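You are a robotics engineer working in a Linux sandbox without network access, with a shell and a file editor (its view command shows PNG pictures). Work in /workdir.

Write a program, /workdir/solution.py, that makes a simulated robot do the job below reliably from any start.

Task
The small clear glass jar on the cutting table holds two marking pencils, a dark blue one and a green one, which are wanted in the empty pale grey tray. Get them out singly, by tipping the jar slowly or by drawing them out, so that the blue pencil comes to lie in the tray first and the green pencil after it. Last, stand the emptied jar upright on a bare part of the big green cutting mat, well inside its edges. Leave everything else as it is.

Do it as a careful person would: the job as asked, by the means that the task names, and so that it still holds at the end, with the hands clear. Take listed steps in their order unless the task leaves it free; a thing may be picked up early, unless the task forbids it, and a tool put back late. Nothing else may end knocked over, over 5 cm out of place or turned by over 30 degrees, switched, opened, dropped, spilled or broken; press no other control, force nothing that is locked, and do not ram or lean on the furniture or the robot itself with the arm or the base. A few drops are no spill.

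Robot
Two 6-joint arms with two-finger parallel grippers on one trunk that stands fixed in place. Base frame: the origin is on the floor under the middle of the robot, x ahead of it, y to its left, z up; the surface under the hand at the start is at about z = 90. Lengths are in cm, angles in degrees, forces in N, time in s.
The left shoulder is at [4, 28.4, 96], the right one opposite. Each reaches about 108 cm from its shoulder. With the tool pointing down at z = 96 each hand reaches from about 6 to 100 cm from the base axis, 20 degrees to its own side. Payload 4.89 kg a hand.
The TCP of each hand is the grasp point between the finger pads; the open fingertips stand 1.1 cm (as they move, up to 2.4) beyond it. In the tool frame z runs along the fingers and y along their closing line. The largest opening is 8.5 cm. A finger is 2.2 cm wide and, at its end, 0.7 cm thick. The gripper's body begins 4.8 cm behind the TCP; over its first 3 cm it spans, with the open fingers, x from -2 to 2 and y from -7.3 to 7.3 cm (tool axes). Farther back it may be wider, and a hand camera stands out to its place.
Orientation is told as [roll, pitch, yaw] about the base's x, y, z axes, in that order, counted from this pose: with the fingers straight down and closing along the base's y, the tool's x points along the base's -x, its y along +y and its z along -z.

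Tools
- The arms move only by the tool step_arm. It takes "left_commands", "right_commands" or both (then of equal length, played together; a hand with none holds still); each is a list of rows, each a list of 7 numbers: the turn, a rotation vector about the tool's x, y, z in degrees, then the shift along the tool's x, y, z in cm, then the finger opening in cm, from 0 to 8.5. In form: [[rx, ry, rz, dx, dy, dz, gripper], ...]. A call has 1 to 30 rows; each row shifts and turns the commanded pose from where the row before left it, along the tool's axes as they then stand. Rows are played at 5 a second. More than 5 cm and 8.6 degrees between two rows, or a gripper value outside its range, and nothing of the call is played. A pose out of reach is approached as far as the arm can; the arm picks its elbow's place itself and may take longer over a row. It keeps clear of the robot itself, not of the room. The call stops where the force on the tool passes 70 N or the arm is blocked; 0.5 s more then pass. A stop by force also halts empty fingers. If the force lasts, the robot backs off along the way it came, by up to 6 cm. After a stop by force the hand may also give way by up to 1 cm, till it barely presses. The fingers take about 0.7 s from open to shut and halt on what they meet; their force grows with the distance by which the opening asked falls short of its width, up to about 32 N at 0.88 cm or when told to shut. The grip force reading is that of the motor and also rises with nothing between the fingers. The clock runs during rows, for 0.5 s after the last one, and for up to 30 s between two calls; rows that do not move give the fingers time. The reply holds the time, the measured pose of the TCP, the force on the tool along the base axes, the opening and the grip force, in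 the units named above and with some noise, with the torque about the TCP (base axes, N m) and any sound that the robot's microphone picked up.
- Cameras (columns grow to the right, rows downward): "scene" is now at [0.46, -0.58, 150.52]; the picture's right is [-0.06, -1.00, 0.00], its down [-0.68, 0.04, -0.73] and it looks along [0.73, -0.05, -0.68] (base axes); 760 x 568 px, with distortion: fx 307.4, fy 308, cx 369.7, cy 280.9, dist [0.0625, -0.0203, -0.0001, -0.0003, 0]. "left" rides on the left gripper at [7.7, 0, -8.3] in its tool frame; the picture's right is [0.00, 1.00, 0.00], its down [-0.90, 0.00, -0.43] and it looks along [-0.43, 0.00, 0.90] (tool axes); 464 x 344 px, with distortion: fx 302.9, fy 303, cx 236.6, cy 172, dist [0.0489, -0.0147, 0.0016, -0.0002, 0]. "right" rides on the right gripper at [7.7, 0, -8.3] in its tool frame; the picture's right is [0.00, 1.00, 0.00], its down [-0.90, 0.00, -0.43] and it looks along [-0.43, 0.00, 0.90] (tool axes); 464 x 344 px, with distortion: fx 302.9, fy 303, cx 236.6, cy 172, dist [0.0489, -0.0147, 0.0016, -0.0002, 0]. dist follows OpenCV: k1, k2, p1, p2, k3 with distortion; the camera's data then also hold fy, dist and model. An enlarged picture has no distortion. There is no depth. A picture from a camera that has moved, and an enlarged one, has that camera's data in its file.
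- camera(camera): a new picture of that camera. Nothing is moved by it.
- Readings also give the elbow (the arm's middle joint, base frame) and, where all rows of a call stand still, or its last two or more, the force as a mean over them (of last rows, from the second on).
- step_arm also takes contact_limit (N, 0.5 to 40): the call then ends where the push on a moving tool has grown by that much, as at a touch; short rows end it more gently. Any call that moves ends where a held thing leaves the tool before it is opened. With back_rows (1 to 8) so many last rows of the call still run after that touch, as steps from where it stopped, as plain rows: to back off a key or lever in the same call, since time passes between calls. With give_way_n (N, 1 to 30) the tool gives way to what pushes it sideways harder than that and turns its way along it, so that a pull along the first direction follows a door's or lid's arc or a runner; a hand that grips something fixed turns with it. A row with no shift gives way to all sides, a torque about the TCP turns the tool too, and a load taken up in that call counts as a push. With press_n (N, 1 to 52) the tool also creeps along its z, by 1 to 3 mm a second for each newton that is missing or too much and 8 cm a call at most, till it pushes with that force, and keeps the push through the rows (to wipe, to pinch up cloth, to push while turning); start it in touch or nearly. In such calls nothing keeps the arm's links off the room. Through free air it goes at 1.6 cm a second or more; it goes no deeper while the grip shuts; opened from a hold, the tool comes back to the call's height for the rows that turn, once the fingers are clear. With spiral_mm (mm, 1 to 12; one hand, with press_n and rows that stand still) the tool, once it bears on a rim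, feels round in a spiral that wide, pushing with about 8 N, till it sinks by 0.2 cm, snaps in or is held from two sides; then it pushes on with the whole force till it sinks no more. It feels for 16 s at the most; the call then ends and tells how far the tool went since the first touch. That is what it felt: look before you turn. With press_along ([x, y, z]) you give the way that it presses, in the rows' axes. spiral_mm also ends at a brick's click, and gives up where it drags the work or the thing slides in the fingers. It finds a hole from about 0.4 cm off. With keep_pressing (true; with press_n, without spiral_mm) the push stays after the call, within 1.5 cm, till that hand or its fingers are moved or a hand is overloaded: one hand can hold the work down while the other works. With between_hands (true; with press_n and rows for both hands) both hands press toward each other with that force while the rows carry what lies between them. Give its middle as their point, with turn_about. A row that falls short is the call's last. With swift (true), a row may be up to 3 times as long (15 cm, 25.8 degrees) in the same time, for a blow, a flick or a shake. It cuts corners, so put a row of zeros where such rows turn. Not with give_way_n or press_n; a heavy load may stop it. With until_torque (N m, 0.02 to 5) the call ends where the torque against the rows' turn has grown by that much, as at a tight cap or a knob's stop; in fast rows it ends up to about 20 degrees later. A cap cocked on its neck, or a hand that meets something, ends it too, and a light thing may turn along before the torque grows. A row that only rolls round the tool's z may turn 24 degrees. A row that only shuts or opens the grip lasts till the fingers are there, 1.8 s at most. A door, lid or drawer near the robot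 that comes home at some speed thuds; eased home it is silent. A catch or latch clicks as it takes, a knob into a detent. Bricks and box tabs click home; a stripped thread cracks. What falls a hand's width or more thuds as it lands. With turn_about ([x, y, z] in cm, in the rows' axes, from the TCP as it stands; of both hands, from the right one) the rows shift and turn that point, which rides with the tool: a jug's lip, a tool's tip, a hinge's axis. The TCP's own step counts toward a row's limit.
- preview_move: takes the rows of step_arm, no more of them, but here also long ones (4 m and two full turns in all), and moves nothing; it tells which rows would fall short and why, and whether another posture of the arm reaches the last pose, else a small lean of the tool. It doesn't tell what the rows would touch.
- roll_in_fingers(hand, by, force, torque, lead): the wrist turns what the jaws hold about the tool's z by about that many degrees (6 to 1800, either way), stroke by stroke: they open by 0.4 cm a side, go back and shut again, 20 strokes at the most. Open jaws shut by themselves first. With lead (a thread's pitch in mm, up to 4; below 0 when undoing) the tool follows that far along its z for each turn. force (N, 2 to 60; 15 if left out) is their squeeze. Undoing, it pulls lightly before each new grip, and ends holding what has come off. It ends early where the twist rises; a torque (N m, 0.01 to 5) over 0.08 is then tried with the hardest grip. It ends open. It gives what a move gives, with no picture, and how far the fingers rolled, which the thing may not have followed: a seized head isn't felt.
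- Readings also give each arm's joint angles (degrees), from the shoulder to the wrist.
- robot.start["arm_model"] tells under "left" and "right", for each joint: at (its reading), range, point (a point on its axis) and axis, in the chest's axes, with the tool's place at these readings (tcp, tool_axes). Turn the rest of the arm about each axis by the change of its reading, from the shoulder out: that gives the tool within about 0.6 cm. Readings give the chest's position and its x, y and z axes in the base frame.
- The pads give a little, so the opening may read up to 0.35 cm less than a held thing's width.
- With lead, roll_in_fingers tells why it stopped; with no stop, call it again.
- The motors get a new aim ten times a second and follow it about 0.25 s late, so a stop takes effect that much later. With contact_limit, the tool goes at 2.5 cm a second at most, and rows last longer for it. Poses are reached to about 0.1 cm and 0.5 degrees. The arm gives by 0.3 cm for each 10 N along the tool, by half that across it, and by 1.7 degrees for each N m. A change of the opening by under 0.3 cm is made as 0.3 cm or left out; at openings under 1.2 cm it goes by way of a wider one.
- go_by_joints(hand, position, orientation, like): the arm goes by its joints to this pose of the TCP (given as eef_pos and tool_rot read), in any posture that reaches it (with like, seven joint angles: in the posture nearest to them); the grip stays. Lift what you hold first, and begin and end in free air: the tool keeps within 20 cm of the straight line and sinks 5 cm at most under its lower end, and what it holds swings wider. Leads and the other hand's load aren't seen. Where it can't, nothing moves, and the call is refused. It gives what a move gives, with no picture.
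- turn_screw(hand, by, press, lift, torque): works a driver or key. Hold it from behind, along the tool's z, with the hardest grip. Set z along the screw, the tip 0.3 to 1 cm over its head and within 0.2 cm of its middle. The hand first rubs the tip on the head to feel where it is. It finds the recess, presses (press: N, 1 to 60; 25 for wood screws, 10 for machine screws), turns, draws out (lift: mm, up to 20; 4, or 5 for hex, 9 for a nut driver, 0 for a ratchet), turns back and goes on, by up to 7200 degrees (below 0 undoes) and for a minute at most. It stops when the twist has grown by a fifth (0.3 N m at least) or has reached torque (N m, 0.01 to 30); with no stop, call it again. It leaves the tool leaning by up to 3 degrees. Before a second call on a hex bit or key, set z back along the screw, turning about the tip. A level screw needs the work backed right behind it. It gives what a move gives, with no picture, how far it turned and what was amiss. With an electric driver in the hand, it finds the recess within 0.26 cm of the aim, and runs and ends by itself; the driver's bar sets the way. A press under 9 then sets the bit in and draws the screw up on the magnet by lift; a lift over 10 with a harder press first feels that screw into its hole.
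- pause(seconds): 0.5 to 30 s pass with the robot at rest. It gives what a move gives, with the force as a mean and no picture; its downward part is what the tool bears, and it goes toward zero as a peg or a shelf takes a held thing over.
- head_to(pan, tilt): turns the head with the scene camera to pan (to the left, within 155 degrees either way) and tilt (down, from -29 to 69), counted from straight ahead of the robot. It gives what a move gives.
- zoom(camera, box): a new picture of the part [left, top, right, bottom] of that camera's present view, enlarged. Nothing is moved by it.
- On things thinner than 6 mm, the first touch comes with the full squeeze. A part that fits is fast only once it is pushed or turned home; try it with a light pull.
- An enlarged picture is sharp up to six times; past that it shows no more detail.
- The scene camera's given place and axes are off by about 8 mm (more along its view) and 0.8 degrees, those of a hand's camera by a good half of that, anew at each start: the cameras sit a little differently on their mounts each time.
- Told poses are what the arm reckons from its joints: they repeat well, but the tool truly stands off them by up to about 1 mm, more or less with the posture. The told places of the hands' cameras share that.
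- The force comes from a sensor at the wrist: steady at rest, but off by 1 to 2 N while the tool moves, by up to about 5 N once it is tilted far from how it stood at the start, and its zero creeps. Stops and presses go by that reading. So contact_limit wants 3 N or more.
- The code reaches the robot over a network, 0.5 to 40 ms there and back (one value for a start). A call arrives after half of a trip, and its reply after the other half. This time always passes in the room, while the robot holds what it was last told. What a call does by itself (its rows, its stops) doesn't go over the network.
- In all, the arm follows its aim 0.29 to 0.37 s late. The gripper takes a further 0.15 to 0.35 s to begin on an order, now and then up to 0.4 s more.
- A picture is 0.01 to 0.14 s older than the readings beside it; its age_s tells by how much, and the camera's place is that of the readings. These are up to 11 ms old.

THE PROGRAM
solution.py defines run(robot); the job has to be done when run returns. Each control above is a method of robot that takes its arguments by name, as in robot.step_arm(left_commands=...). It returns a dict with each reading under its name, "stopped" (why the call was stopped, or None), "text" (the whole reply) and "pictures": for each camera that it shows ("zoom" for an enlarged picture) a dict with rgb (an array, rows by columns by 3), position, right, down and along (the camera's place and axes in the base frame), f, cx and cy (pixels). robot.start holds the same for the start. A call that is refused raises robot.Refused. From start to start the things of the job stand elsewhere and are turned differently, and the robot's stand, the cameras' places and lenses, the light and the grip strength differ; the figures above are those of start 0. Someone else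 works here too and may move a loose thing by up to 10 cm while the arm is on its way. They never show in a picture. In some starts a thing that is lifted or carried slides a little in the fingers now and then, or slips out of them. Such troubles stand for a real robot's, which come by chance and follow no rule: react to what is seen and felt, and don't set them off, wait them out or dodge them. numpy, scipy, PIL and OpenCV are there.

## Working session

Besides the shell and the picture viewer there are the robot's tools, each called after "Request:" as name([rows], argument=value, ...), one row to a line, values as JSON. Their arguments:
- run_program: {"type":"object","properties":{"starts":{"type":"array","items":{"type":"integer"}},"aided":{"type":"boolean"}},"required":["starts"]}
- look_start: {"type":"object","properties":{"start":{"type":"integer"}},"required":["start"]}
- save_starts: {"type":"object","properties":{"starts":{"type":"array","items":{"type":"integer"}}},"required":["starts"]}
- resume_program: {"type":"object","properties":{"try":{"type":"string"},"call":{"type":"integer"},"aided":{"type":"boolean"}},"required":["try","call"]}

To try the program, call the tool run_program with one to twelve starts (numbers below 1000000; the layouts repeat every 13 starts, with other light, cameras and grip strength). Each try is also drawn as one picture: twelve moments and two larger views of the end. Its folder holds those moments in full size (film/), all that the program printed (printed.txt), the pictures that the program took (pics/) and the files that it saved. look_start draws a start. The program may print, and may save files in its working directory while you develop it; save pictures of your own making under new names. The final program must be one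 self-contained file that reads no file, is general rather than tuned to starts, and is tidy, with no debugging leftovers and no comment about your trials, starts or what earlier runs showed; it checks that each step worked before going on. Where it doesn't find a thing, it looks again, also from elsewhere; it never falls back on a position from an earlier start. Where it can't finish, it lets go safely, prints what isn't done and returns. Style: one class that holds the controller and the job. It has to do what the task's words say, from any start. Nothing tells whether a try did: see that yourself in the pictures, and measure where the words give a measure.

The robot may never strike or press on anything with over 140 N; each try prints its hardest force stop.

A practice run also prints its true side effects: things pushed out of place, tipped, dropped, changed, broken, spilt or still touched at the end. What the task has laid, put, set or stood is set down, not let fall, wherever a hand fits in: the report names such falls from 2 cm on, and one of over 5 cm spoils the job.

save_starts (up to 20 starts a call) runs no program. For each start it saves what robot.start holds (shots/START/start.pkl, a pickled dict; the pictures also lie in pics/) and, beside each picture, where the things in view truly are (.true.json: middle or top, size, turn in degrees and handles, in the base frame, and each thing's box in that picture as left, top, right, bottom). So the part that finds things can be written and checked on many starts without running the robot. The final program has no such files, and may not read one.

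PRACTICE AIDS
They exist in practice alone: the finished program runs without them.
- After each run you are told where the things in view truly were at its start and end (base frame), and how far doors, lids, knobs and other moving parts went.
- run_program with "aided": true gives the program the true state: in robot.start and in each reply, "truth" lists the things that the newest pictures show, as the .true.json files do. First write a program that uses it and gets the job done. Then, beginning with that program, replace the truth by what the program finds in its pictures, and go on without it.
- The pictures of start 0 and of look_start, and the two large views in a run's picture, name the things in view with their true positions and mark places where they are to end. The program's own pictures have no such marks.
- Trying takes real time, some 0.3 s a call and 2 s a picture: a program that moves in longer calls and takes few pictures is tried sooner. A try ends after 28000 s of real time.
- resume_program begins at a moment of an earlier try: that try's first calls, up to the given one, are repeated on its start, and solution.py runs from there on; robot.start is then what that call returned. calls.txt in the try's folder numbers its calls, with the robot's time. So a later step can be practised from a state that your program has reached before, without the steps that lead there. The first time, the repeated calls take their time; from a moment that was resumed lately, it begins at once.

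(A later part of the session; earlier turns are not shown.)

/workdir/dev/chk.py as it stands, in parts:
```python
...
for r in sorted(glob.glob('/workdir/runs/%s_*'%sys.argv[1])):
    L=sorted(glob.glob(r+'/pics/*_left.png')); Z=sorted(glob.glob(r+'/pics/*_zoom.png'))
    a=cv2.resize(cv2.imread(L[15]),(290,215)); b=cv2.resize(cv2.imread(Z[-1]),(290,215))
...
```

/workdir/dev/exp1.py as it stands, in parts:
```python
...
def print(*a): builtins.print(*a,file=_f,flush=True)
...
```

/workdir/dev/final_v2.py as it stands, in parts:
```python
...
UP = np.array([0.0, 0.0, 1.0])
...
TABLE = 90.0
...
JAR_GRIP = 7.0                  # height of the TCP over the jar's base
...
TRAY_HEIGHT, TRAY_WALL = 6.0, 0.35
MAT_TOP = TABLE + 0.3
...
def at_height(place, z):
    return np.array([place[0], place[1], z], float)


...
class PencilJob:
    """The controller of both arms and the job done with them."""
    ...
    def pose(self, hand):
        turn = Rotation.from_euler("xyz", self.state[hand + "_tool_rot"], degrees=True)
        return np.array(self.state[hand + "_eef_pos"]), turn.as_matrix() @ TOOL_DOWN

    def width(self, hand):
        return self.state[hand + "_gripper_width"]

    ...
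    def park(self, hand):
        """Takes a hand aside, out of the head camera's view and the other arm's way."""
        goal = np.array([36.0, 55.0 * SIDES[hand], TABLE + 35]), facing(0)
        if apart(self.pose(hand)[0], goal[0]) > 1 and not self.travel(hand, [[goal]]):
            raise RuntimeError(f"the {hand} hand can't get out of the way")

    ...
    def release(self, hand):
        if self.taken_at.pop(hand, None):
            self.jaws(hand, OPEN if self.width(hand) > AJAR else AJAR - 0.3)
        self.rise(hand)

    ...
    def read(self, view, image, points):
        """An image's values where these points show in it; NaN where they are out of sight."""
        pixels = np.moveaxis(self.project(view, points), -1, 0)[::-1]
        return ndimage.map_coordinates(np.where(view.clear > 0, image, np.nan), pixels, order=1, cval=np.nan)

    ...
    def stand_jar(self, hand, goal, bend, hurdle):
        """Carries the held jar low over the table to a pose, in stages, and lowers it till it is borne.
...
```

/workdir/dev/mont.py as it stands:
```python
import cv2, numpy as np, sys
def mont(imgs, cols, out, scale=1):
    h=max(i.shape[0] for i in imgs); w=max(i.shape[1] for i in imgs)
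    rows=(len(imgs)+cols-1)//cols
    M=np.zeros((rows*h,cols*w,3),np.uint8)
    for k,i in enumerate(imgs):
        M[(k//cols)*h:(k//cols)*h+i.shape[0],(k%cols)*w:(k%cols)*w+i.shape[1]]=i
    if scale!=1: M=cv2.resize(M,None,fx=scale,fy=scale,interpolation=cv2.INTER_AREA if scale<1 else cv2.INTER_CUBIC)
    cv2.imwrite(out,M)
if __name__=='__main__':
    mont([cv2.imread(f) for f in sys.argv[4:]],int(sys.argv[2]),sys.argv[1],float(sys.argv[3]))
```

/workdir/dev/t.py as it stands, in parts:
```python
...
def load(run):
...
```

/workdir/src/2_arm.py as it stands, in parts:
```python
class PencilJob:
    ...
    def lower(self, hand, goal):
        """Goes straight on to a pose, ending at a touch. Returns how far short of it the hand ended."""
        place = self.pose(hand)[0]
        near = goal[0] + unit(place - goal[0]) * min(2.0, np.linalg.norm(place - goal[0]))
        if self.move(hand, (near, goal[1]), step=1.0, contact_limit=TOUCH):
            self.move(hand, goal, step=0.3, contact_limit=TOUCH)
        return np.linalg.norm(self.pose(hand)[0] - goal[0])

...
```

View /workdir/dev/a.png

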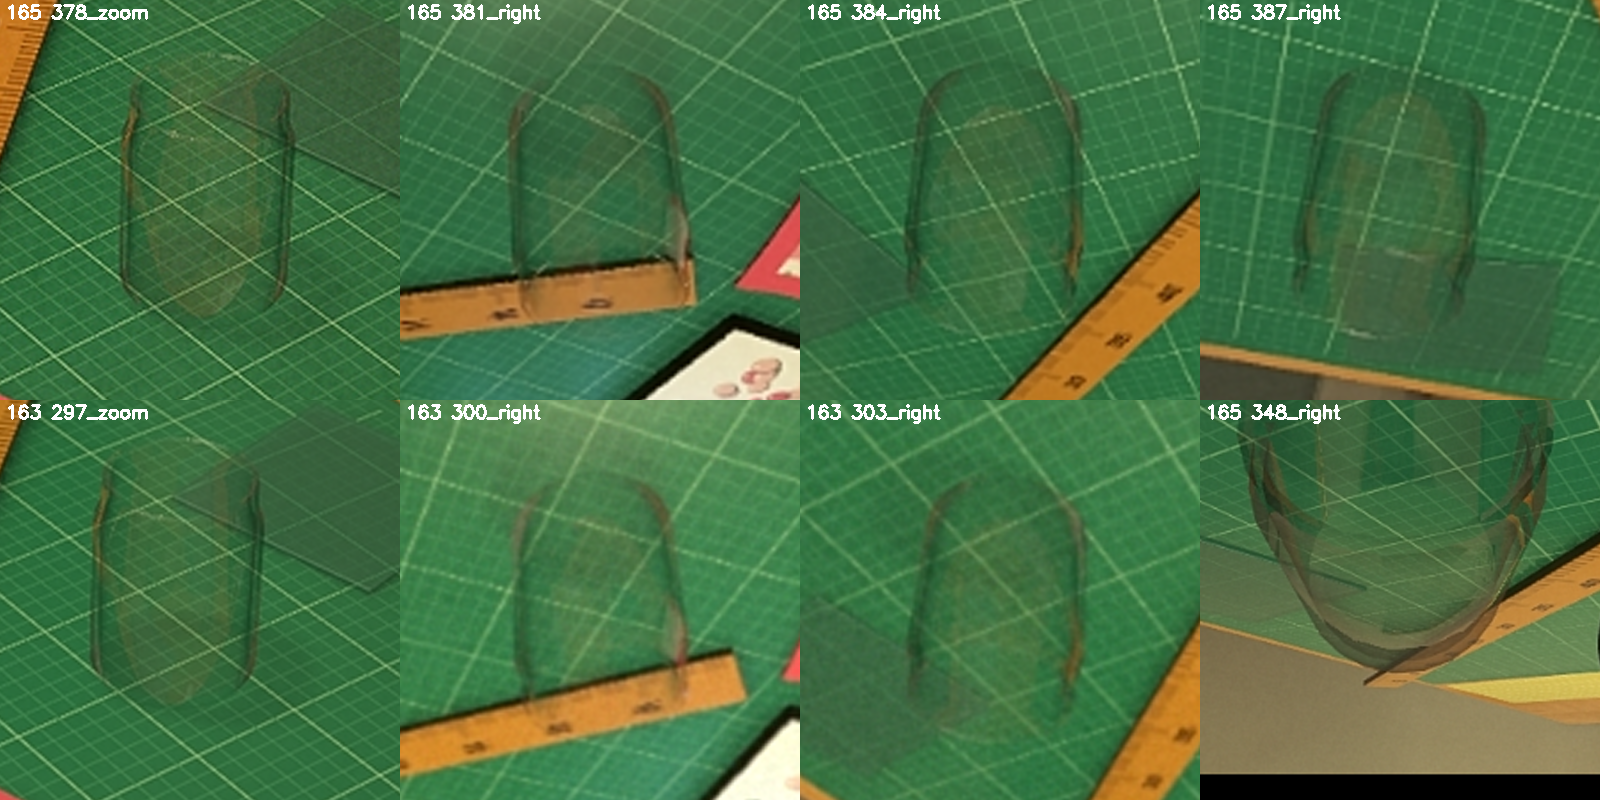

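View /workdir/dev/b.png

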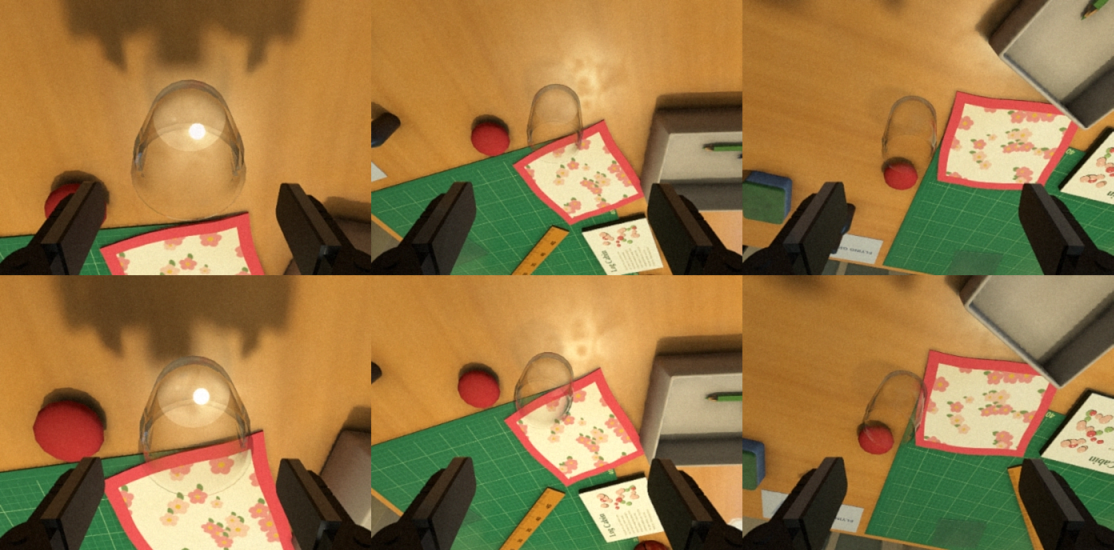

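```bash
cd /workdir && cat > solution.py <<'E'
def run(robot):
    s = robot.start
    print("stopped:", s.get("stopped"))
    print({k: s[k] for k in ("right_eef_pos", "right_gripper_width", "right_grip_force", "right_wrist_force")})
    print([l for l in s["text"].splitlines() if not l.startswith(("left_", "right_", "chest", "head"))])
    s = robot.pause(seconds=1.0)
    print("after 1 s:", s["right_gripper_width"], [l for l in s["text"].splitlines() if "sound" in l.lower() or "hear" in l.lower()])
E
```

```text
(no output)
```

Request:
resume_program(try="026_start165", call=159)

```text
start 165: the program ran to its end; ended at 259 s after 1 calls; force stops 0; side effects: pen glass a tipped; picture: runs/027_start165/film.png
truly, at the start (base frame, cm): marking pencil middle [46.7, -1.0, 97.5], turned -72.0 degrees; tea tray middle [49.7, 22.8, 93.0], turned -144.0 degrees; marking pencil middle [44.5, 1.7, 97.5], turned 78.0 degrees; pencil jar middle [45.6, 0.4, 94.5], turned -172.0 degrees; craft mat top [89.9, -8.1, 90.3], turned -150.0 degrees; pincushion middle [56.2, -17.9, 91.6], turned -150.0 degrees; seam glue bottle middle [56.7, -32.7, 94.4], turned -150.0 degrees; quilt block middle [63.0, -2.2, 90.4], its own corners [[64.2, 10.7, 90.2], [50.4, -1.9, 90.2], [61.6, -14.4, 90.5], [75.4, -1.8, 90.6]], 100% lying open; sponge middle [45.1, -39.5, 91.6]; pattern booklet middle [80.7, 11.5, 90.9], turned -147.0 degrees
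truly, at the end (base frame, cm): marking pencil middle [53.8, 24.4, 90.9], turned -55.0 degrees; tea tray middle [49.7, 22.8, 93.0], turned -144.0 degrees; marking pencil middle [48.6, 23.2, 90.9], turned 125.0 degrees; pencil jar middle [41.0, -0.2, 93.3], turned 66.0 degrees; quilt block middle [63.0, -2.1, 90.4], its own corners [[64.2, 10.7, 90.2], [50.4, -1.8, 90.2], [61.6, -14.4, 90.5], [75.4, -1.8, 90.6]], 100% lying open; pincushion middle [56.2, -17.9, 91.6], turned -150.0 degrees; seam glue bottle middle [56.7, -32.7, 94.4], turned -150.0 degrees; pattern booklet middle [80.7, 11.5, 90.9], turned -147.0 degrees; craft mat middle [89.9, -8.1, 90.1], turned -150.0 degrees; sponge middle [45.1, -39.5, 91.6]; acrylic template middle [89.0, -25.4, 90.4], turned -138.0 degrees
stopped: stopped in row 13 (right hand): the held thing left the tool; the commanded pose is now the measured one
{'right_eef_pos': [53.18, -2.31, 101.49], 'right_gripper_width': 1.6, 'right_grip_force': 0.1, 'right_wrist_force': [-0.4, 0.6, -0.8]}
['time: 257.6', "right joints allow a turn about the tool's z of: [120.0, -220.0]", 'stopped in row 13 (right hand): the held thing left the tool; the commanded pose is now the measured one']
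after 1 s: 0.0 []
```

Request:
resume_program(try="026_start163", call=160)

```text
start 163: the program ran to its end; ended at 263 s after 1 calls; force stops 0; side effects: none; picture: runs/028_start163/film.png
truly, at the start (base frame, cm): marking pencil middle [50.1, -12.5, 97.5], turned -45.0 degrees; tea tray middle [56.2, 22.4, 93.1], turned -77.0 degrees; marking pencil middle [47.1, -11.1, 97.5], turned 105.0 degrees; pencil jar middle [48.6, -11.8, 94.5], turned -145.0 degrees; craft mat top [94.9, -8.1, 90.3], turned -150.0 degrees; quilt block middle [68.0, -2.1, 90.4], its own corners [[69.2, 10.7, 90.2], [55.4, -1.9, 90.2], [66.6, -14.4, 90.5], [80.4, -1.8, 90.6]], 100% lying open; pincushion middle [61.2, -17.9, 91.6], turned -150.0 degrees
truly, at the end (base frame, cm): marking pencil middle [56.2, 26.8, 91.0], turned 13.0 degrees; tea tray middle [56.2, 22.4, 93.1], turned -77.0 degrees; marking pencil middle [55.6, 20.5, 91.0], turned -169.0 degrees; pencil jar middle [54.6, -9.2, 94.5], turned -127.0 degrees; pincushion middle [61.2, -17.9, 91.6], turned -150.0 degrees; quilt block middle [68.0, -2.1, 90.4], its own corners [[69.2, 10.7, 90.2], [55.4, -1.9, 90.2], [66.6, -14.4, 90.5], [80.4, -1.8, 90.6]], 100% lying open; seam glue bottle middle [61.7, -32.6, 94.4], turned -150.0 degrees; sponge middle [50.1, -39.5, 91.6]; pattern booklet middle [85.7, 11.5, 90.9], turned -147.0 degrees; craft mat middle [94.9, -8.1, 90.1], turned -150.0 degrees; card template middle [67.7, -44.8, 90.1], turned -149.0 degrees; acrylic template middle [94.0, -25.4, 90.4], turned -138.0 degrees
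truly, parts that move: right pedestal top drawer slides from 0 (shut) to 359 (open) mm: 0 at the start, 0 to 0 on the way, 0 at the end
stopped: stopped in row 15 (right hand): the held thing left the tool; the commanded pose is now the measured one
{'right_eef_pos': [57.42, -7.91, 101.49], 'right_gripper_width': 3.13, 'right_grip_force': 2.0, 'right_wrist_force': [-0.2, -0.5, -0.1]}
['time: 261.3', "right joints allow a turn about the tool's z of: [170.0, -170.0]", 'stopped in row 15 (right hand): the held thing left the tool; the commanded pose is now the measured one']
after 1 s: 0.0 []
```

Request:
resume_program(try="026_start163", call=198)

```text
start 163: the program ran to its end; ended at 320 s after 1 calls; force stops 0; side effects: pen glass a is still touched; picture: runs/029_start163/film.png
truly, at the start (base frame, cm): marking pencil middle [50.1, -12.5, 97.5], turned -45.0 degrees; tea tray middle [56.2, 22.4, 93.1], turned -77.0 degrees; marking pencil middle [47.1, -11.1, 97.5], turned 105.0 degrees; pencil jar middle [48.6, -11.8, 94.5], turned -145.0 degrees; craft mat top [94.9, -8.1, 90.3], turned -150.0 degrees; quilt block middle [68.0, -2.1, 90.4], its own corners [[69.2, 10.7, 90.2], [55.4, -1.9, 90.2], [66.6, -14.4, 90.5], [80.4, -1.8, 90.6]], 100% lying open; pincushion middle [61.2, -17.9, 91.6], turned -150.0 degrees
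truly, at the end (base frame, cm): marking pencil middle [56.2, 26.8, 91.0], turned 13.0 degrees; tea tray middle [56.2, 22.4, 93.1], turned -77.0 degrees; marking pencil middle [55.6, 20.5, 91.0], turned -169.0 degrees; pencil jar middle [63.3, -5.8, 95.7], turned -153.0 degrees; quilt block middle [68.0, -2.1, 90.4], its own corners [[69.2, 10.7, 90.2], [55.4, -1.9, 90.2], [66.6, -14.4, 90.5], [80.4, -1.8, 90.6]], 100% lying open; pincushion middle [61.2, -17.9, 91.6], turned -150.0 degrees; seam glue bottle middle [61.7, -32.6, 94.4], turned -150.0 degrees; pattern booklet middle [85.7, 11.5, 90.9], turned -147.0 degrees; craft mat middle [94.9, -8.1, 90.1], turned -150.0 degrees; sponge middle [50.1, -39.5, 91.6]; acrylic template middle [94.0, -25.4, 90.4], turned -138.0 degrees; card template middle [67.7, -44.8, 90.1], turned -149.0 degrees; wooden ruler middle [105.8, -10.9, 90.6], turned 162.0 degrees
truly, parts that move: right pedestal top drawer slides from 0 (shut) to 359 (open) mm: 0 at the start, 0 to 0 on the way, 0 at the end
stopped: None
{'right_eef_pos': [62.75, -6.08, 101.43], 'right_gripper_width': 6.16, 'right_grip_force': 30.0, 'right_wrist_force': [0.0, -0.2, -2.0]}
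['time: 318.0', "right joints allow a turn about the tool's z of: [170.0, -170.0]"]
after 1 s: 6.16 []
```

```bash
cd /workdir && cp dev/final_v2.py solution.py && cmp solution.py runs/026_start165/solution.py && echo "final restored" && for d in $(ls -d runs/* | tail -3); do echo "== $d"; cat $d/printed.txt; done
```

```text
final restored
== runs/027_start165
stopped: stopped in row 13 (right hand): the held thing left the tool; the commanded pose is now the measured one
{'right_eef_pos': [53.18, -2.31, 101.49], 'right_gripper_width': 1.6, 'right_grip_force': 0.1, 'right_wrist_force': [-0.4, 0.6, -0.8]}
['time: 257.6', "right joints allow a turn about the tool's z of: [120.0, -220.0]", 'stopped in row 13 (right hand): the held thing left the tool; the commanded pose is now the measured one']
after 1 s: 0.0 []
== runs/028_start163
stopped: stopped in row 15 (right hand): the held thing left the tool; the commanded pose is now the measured one
{'right_eef_pos': [57.42, -7.91, 101.49], 'right_gripper_width': 3.13, 'right_grip_force': 2.0, 'right_wrist_force': [-0.2, -0.5, -0.1]}
['time: 261.3', "right joints allow a turn about the tool's z of: [170.0, -170.0]", 'stopped in row 15 (right hand): the held thing left the tool; the commanded pose is now the measured one']
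after 1 s: 0.0 []
== runs/029_start163
stopped: None
{'right_eef_pos': [62.75, -6.08, 101.43], 'right_gripper_width': 6.16, 'right_grip_force': 30.0, 'right_wrist_force': [0.0, -0.2, -2.0]}
['time: 318.0', "right joints allow a turn about the tool's z of: [170.0, -170.0]"]
after 1 s: 6.16 []
```

```bash
cd /workdir && cat dev/mk.sh; echo ---; cat dev/slide.py; echo ---; head -c 2500 dev/hook.py; echo ---; ls shots | tr '\n' ' '; sed -n 190,204p runs/026_start163/calls.txt | tr '\n' '|'
```

```text
#!/bin/bash
cd /workdir; cat src/*.py > solution.py; [ "$1" = final ] || cat dev/hook.py >> solution.py; python3 -m py_compile solution.py && wc -l solution.py
---
import sys,pickle,numpy as np
from scipy.spatial.transform import Rotation as Rot
for d in sys.argv[1:]:
    log=pickle.load(open(d+'/log.pkl','rb')); out=[]; j0=t0=None
    for e in log:
        n=e['name']; st=e['state']
        for t in e['truth']:
            if t['name']=='tea tray':
                if t0 is not None and np.linalg.norm(np.array(t['centre'])-t0)>.15: out.append(f'TRAY {n} {t["centre"]}')
                t0=np.array(t['centre'])
            if t['name']=='pencil jar' and not n.startswith(('jar_held','jar_over','jar_down','jar_left')):
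                if j0 is not None and np.linalg.norm(np.array(t['centre'])-j0)>.15: out.append(f'JAR {n} {t["centre"]}')
                j0=np.array(t['centre'])
        if n.split('_')[-1] in('held','over','down'):
            h='right' if n.startswith('jar') else 'left'
            p=np.array(st[h+'_eef_pos']); R=Rot.from_euler('xyz',st[h+'_tool_rot'],degrees=True).as_matrix()@np.diag([-1.,1,-1])
            c=[t for t in e['truth'] if t['name']==('pencil jar' if h=='right' else 'marking pencil')]
            if not c: continue
            t=min(c,key=lambda t:np.linalg.norm(t['centre']-p)); l=R.T@(t['centre']-p)
            out.append(f"{n[0]}{n.split('_')[1][0]}({l[0]:.1f},{l[2]:.1f},{t['tilt']})")
        if n=='lost': out.append('LOST')
    print(d[-8:],' '.join(out))
---


# ---- development hook (not part of the final program)
import pickle as _pk, functools as _ft, time as _tm, traceback as _tb
_f=open('dbg.txt','w'); _log=[]; _depth=[0]
def _fm(a):
    if isinstance(a,Record):
        return 'view' if hasattr(a,'rgb') else '{'+' '.join(f'{k}={_fm(v)}' for k,v in vars(a).items())+'}'
    if isinstance(a,np.ndarray):
        if a.shape==(3,3): return 'R(%.0f,%.0f)'%(heading(-a[:,0]),np.degrees(np.arcsin(np.clip(-a[2,0],-1,1))))
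        return '['+' '.join('%.2f'%x for x in a.ravel())+']' if a.size<8 else 'arr'
    if isinstance(a,(list,tuple)): return '('+', '.join(_fm(x) for x in a[:4])+')'
    if isinstance(a,dict): return '{'+', '.join(f'{k}:{_fm(v)}' for k,v in a.items())+'}'
    if isinstance(a,(float,np.floating)): return '%.2f'%a
    return str(a)
def _p(*a): print('  '*_depth[0]+' '.join(map(str,a)),file=_f,flush=True)
def _wrap(name,enter):
    g=getattr(PencilJob,name)
    def w(s,*a,**k):
        if enter: _p('>',name,_fm(a))
        _depth[0]+=enter
        try: r=g(s,*a,**k)
        finally: _depth[0]-=enter
        extra=''
        if name in('move','jaws'): extra='t=%.1f w=%.2f at %s %s'%(s.state['time'],s.width(a[0]),_fm(s.pose(a[0])[0]),s.state['stopped'] or '')
        _p('<' if enter else '',name,'' if enter else _fm(a),'=',_fm(r),extra)
        return r
    setattr(PencilJob,name,w)
for _n in 'move jaws fit_mount fit_tray fit_jar fit_pencils see_pencil pencil_offset plan_carry'.split(): _wrap(_n,0)
for _n in 'look_around take_pencil lay_pencil take_jar stand_jar find_jar find_pencil find_mat lower let_go'.split(): _wrap(_n,1)
class _Robot:
    def __init__(s,r): s.r=r; s.start=r.start; s.Refused=r.Refused; s.truth=None; s.last=None; s.state=r.start
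    def __getattr__(s,n):
        def call(**k):
            r=getattr(s.r,n)(**k)
            if n=='preview_move' and 'fall short' in r['text']: _p('PREVIEW',r['text'][:200].replace('\n',' '))
            if 'left_eef_pos' in r: s.state={k:v for k,v in r.items() if k not in('pictures','truth')}
            for l in r['text'].split('\n'):
                if 'sound' in l.lower() or 'heard' in l.lower(): _p('SOUND',l)
            if n in('camera','zoom'):
                _log.append(dict(name=str(len(_log)),cam=k['camera'],pic=r['pictures']['zoom' if n=='zoom' else k['camera']],truth=r.get('truth'),state=s.state)); _p('pic',len(_log)-1,k['camera'])
            for t in r.get('truth') or []:
                if t['name'] in('marking pencil','pencil jar','tea tr---
0 1 10 11 12 13 14 15 16 17 18 19 2 3 4 5 6 7 8 9 190 303.4 s step_arm|191 305.4 s step_arm|192 305.4 s camera|193 306.7 s step_arm|194 306.7 s camera|195 308.8 s step_arm|196 311.8 s step_arm|197 314.1 s step_arm|198 317.2 s step_arm|199 318.7 s pause|200 320.4 s step_arm|201 322.6 s step_arm|202 324.6 s step_arm|203 324.6 s preview_move|204 326.5 s step_arm|
```

Request:
save_starts(starts=[163])

```text
shots/163: start.pkl, pics/000_scene.true.json, pics/000_right.true.json, pics/000_left.true.json
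```

```bash
cd /workdir && python3 - <<'E'
import pickle, numpy as np
s=pickle.load(open('shots/163/start.pkl','rb'))
def plain(x):
    if isinstance(x,dict): return {k:plain(v) for k,v in x.items()}
    if isinstance(x,(list,tuple)): return [plain(v) for v in x]
    return x.tolist() if isinstance(x,(np.ndarray,np.generic)) else x
sc=s['pictures']['scene']
first={k:plain(s[k]) for k in ('arm_model','chest axes','chest position')}
harness=f'''

class _R:
    def __init__(s, r):
        s.r, s.Refused = r, r.Refused
        s.start = dict(r.start, **{first!r})
        s.start["pictures"] = dict(scene=dict(position=np.array({plain(sc['position'])!r}), f={float(sc['f'])!r}, rgb=np.zeros({sc['rgb'].shape!r})))
    def __getattr__(s, n):
        def call(**k):
            r = getattr(s.r, n)(**k)
            if n in ("step_arm", "pause") and s.loud:
                print(n, r["right_eef_pos"], r["right_gripper_width"], r["stopped"])
            return r
        return call

def run(robot):
    r = _R(robot); r.loud = True
    job, hand = PencilJob(r), "right"
    print("width at resume", job.width(hand))
    job.opening[hand] = 0.0
    job.tray = Record(centre=np.array([56.2, 22.4, TABLE + TRAY_WALL]), yaw=-77.0)
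    job.jar = Record(base=at_height(job.pose(hand)[0], TABLE), axis=UP, match=1)
    job.taken_at[hand] = job.pose(hand)
    stood = np.array([82.0, -16.0, MAT_TOP + JAR_GRIP])
    job.stand_jar(hand, (stood, job.pose(hand)[1]), (job.jar.base + at_height(stood, TABLE)) / 2, 0.9)
    job.release(hand)
    r.loud = False
    job.park(hand)
'''
open('solution.py','w').write(open('dev/final_v2.py').read()+harness)
E
python3 -m py_compile solution.py && echo ok
```

```text
ok
```

Request:
resume_program(try="026_start163", call=198)

```text
start 163: the program ran to its end; ended at 339 s after 10 calls; force stops 0; side effects: none; picture: runs/031_start163/film.png
truly, at the start (base frame, cm): marking pencil middle [50.1, -12.5, 97.5], turned -45.0 degrees; tea tray middle [56.2, 22.4, 93.1], turned -77.0 degrees; marking pencil middle [47.1, -11.1, 97.5], turned 105.0 degrees; pencil jar middle [48.6, -11.8, 94.5], turned -145.0 degrees; craft mat top [94.9, -8.1, 90.3], turned -150.0 degrees; quilt block middle [68.0, -2.1, 90.4], its own corners [[69.2, 10.7, 90.2], [55.4, -1.9, 90.2], [66.6, -14.4, 90.5], [80.4, -1.8, 90.6]], 100% lying open; pincushion middle [61.2, -17.9, 91.6], turned -150.0 degrees
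truly, at the end (base frame, cm): marking pencil middle [56.2, 26.8, 91.0], turned 13.0 degrees; tea tray middle [56.2, 22.4, 93.1], turned -77.0 degrees; marking pencil middle [55.6, 20.5, 91.0], turned -169.0 degrees; pencil jar middle [82.5, -15.7, 94.8], turned -153.0 degrees; craft mat top [94.9, -8.1, 90.3], turned -150.0 degrees; sponge middle [50.1, -39.5, 91.6]
truly, parts that move: right pedestal top drawer slides from 0 (shut) to 359 (open) mm: 0 at the start, 0 to 0 on the way, 0 at the end
width at resume 6.16
step_arm [67.54, -8.54, 101.65] 6.16 None
step_arm [72.41, -11.0, 101.74] 6.16 None
step_arm [77.17, -13.53, 101.63] 6.16 None
step_arm [81.99, -15.98, 101.64] 6.16 None
step_arm [82.01, -15.96, 100.6] 6.16 stopped in row 4 (right hand): the force on the tool changed by as much as was asked; the commanded pose now lies on the row's line, as far along as the tool got
pause [82.01, -15.96, 100.6] 6.16 None
step_arm [82.01, -15.96, 100.6] 8.51 None
step_arm [82.01, -16.03, 112.01] 8.51 None
```

```bash
cd /workdir && cp dev/final_v2.py solution.py && cmp solution.py runs/026_start165/solution.py && echo "final restored"
python3 - <<'E'
import cv2, glob, sys, numpy as np, json
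sys.path.insert(0,'dev')
from mont import mont
ims=[]
for d in sorted(glob.glob('runs/026_start*')):
    fs=sorted(glob.glob(d+'/film/*.png'))
    for f in (fs[4],):
        im=cv2.imread(f); cv2.putText(im,d[-3:]+' '+f.split('_')[-1],(8,30),0,0.9,(255,255,255),2); ims.append(im[:, :])
print(ims[0].shape)
mont(ims,4,'dev/a.png',400/ims[0].shape[1])
ims=[]
for d in sorted(glob.glob('runs/026_start*')):
    im=cv2.imread(sorted(glob.glob(d+'/pics/*_zoom.png'))[-1]); cv2.putText(im,d[-3:],(8,40),0,1.3,(255,255,255),3); ims.append(im)
mont(ims,4,'dev/b.png',400/ims[0].shape[1])
E
```

```text
final restored
(400, 640, 3)
```

View /workdir/dev/a.png

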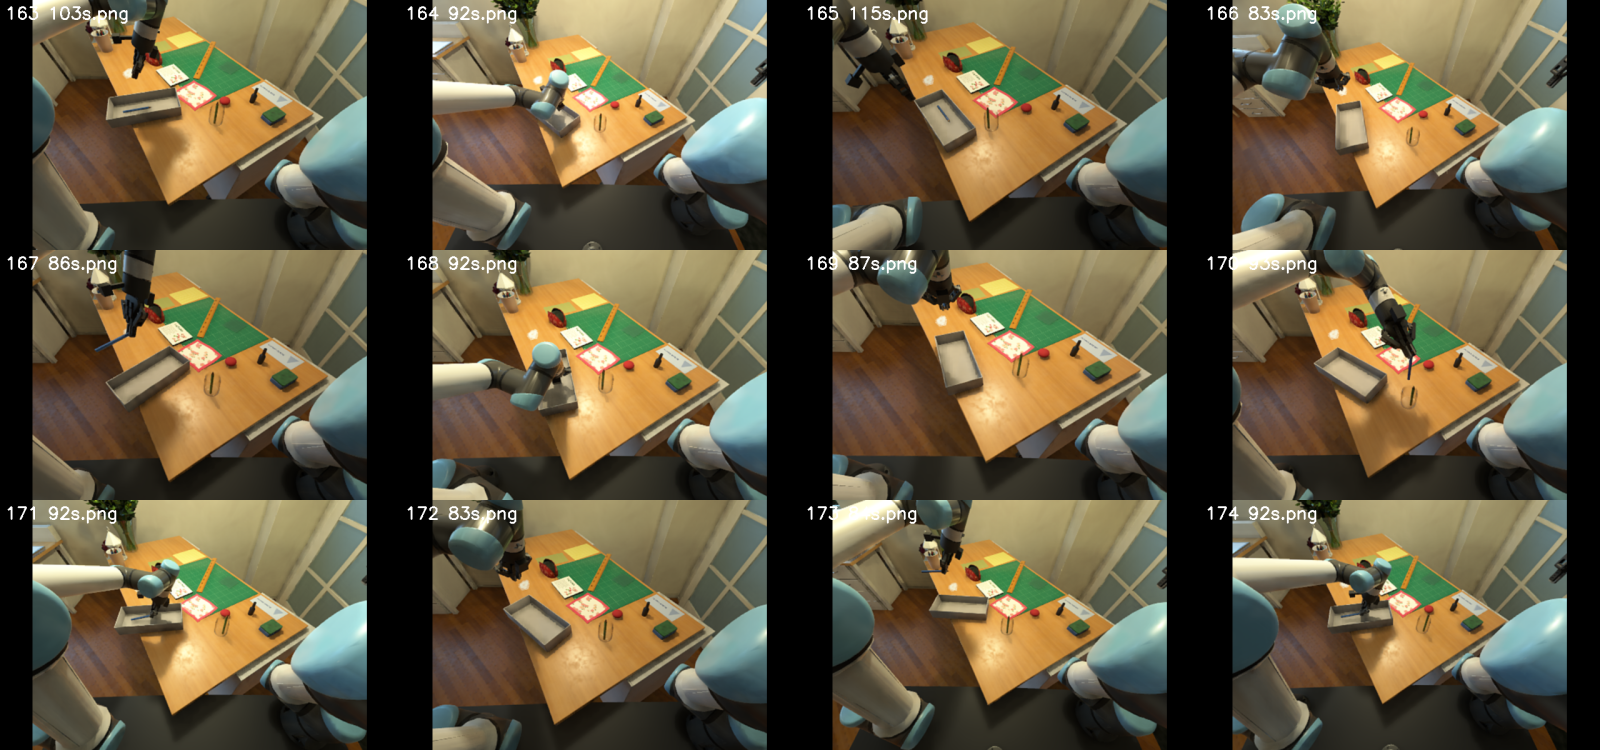

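View /workdir/dev/b.png

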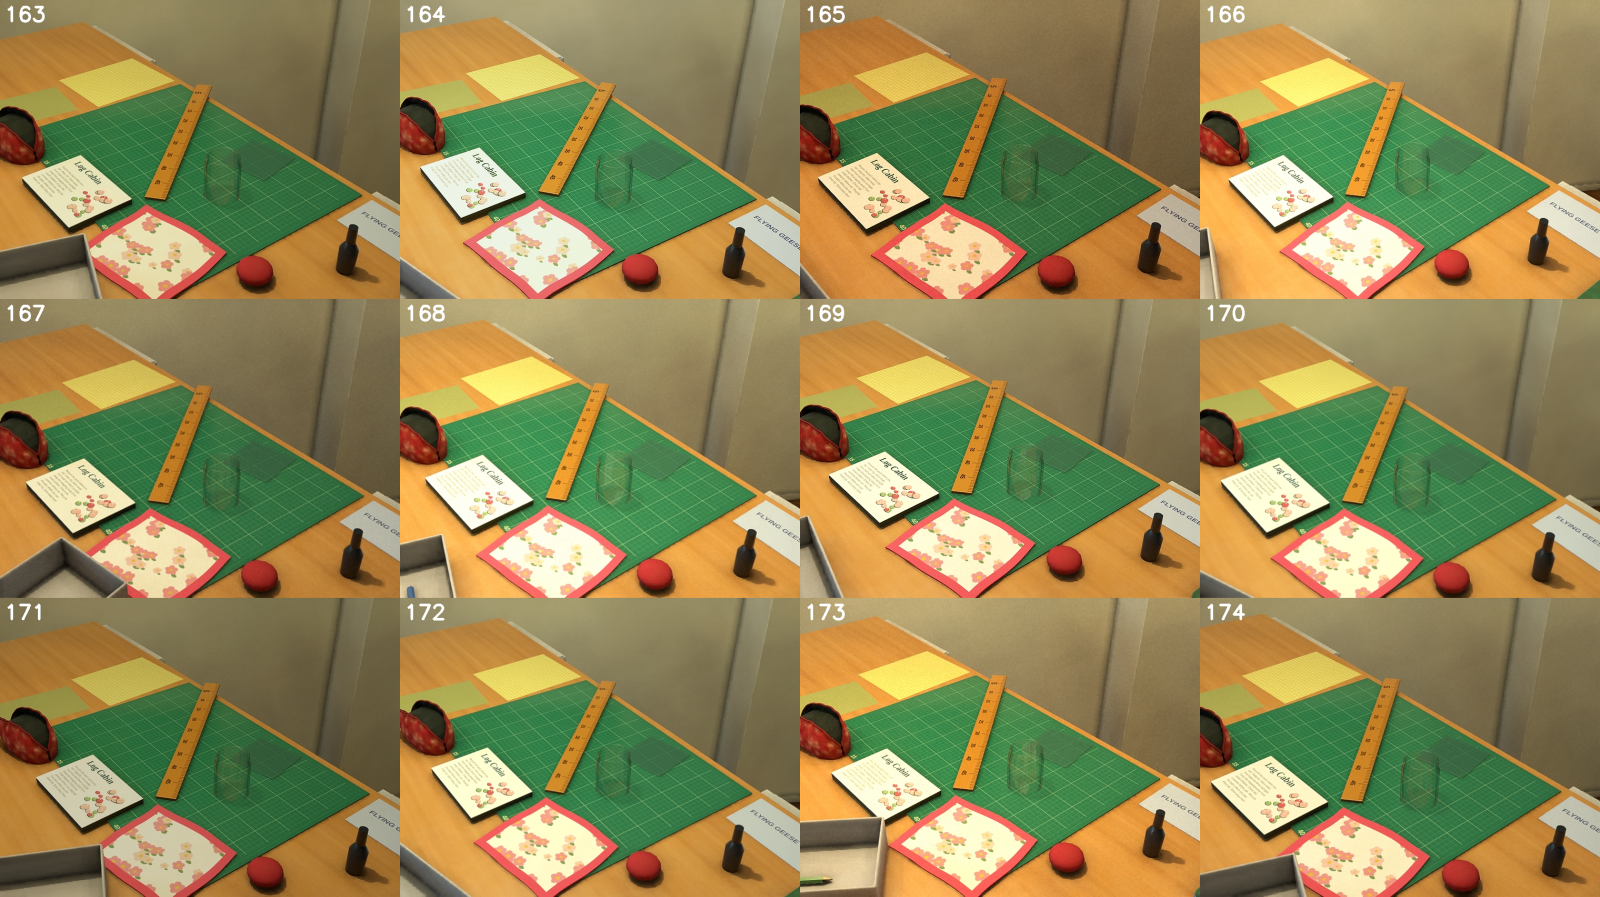

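```bash
cd /workdir && python3 - <<'E'
import cv2, glob, sys, numpy as np
sys.path.insert(0,'dev')
from mont import mont
ims=[]
for d in sorted(glob.glob('runs/026_start*')):
    calls=[l.split() for l in open(d+'/calls.txt') if l[0].isdigit()]
    pics=[p for p in sorted(glob.glob(d+'/pics/*_left.png')) if not p.endswith('000_left.png')]
    im=cv2.imread(pics[17]); cv2.putText(im,d[-3:]+' '+pics[17][-12:-9],(8,24),0,0.8,(255,255,255),2); ims.append(im)
mont(ims,4,'dev/a.png',0.85)
E
cmp solution.py dev/final_v2.py && echo "final in place"
```

```text
final in place
```

View /workdir/dev/a.png

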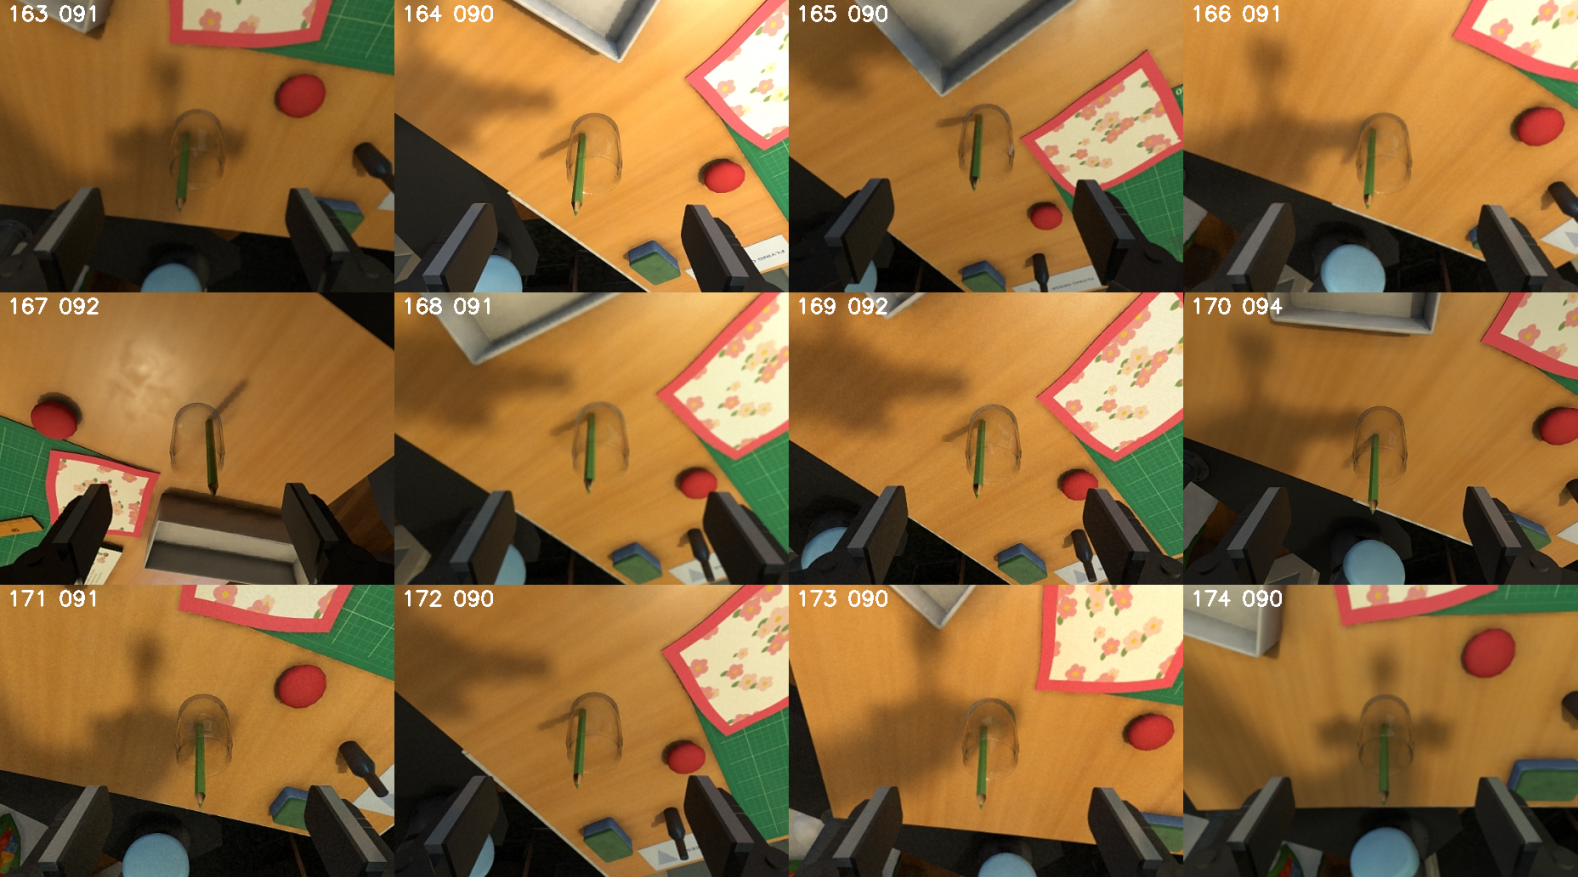

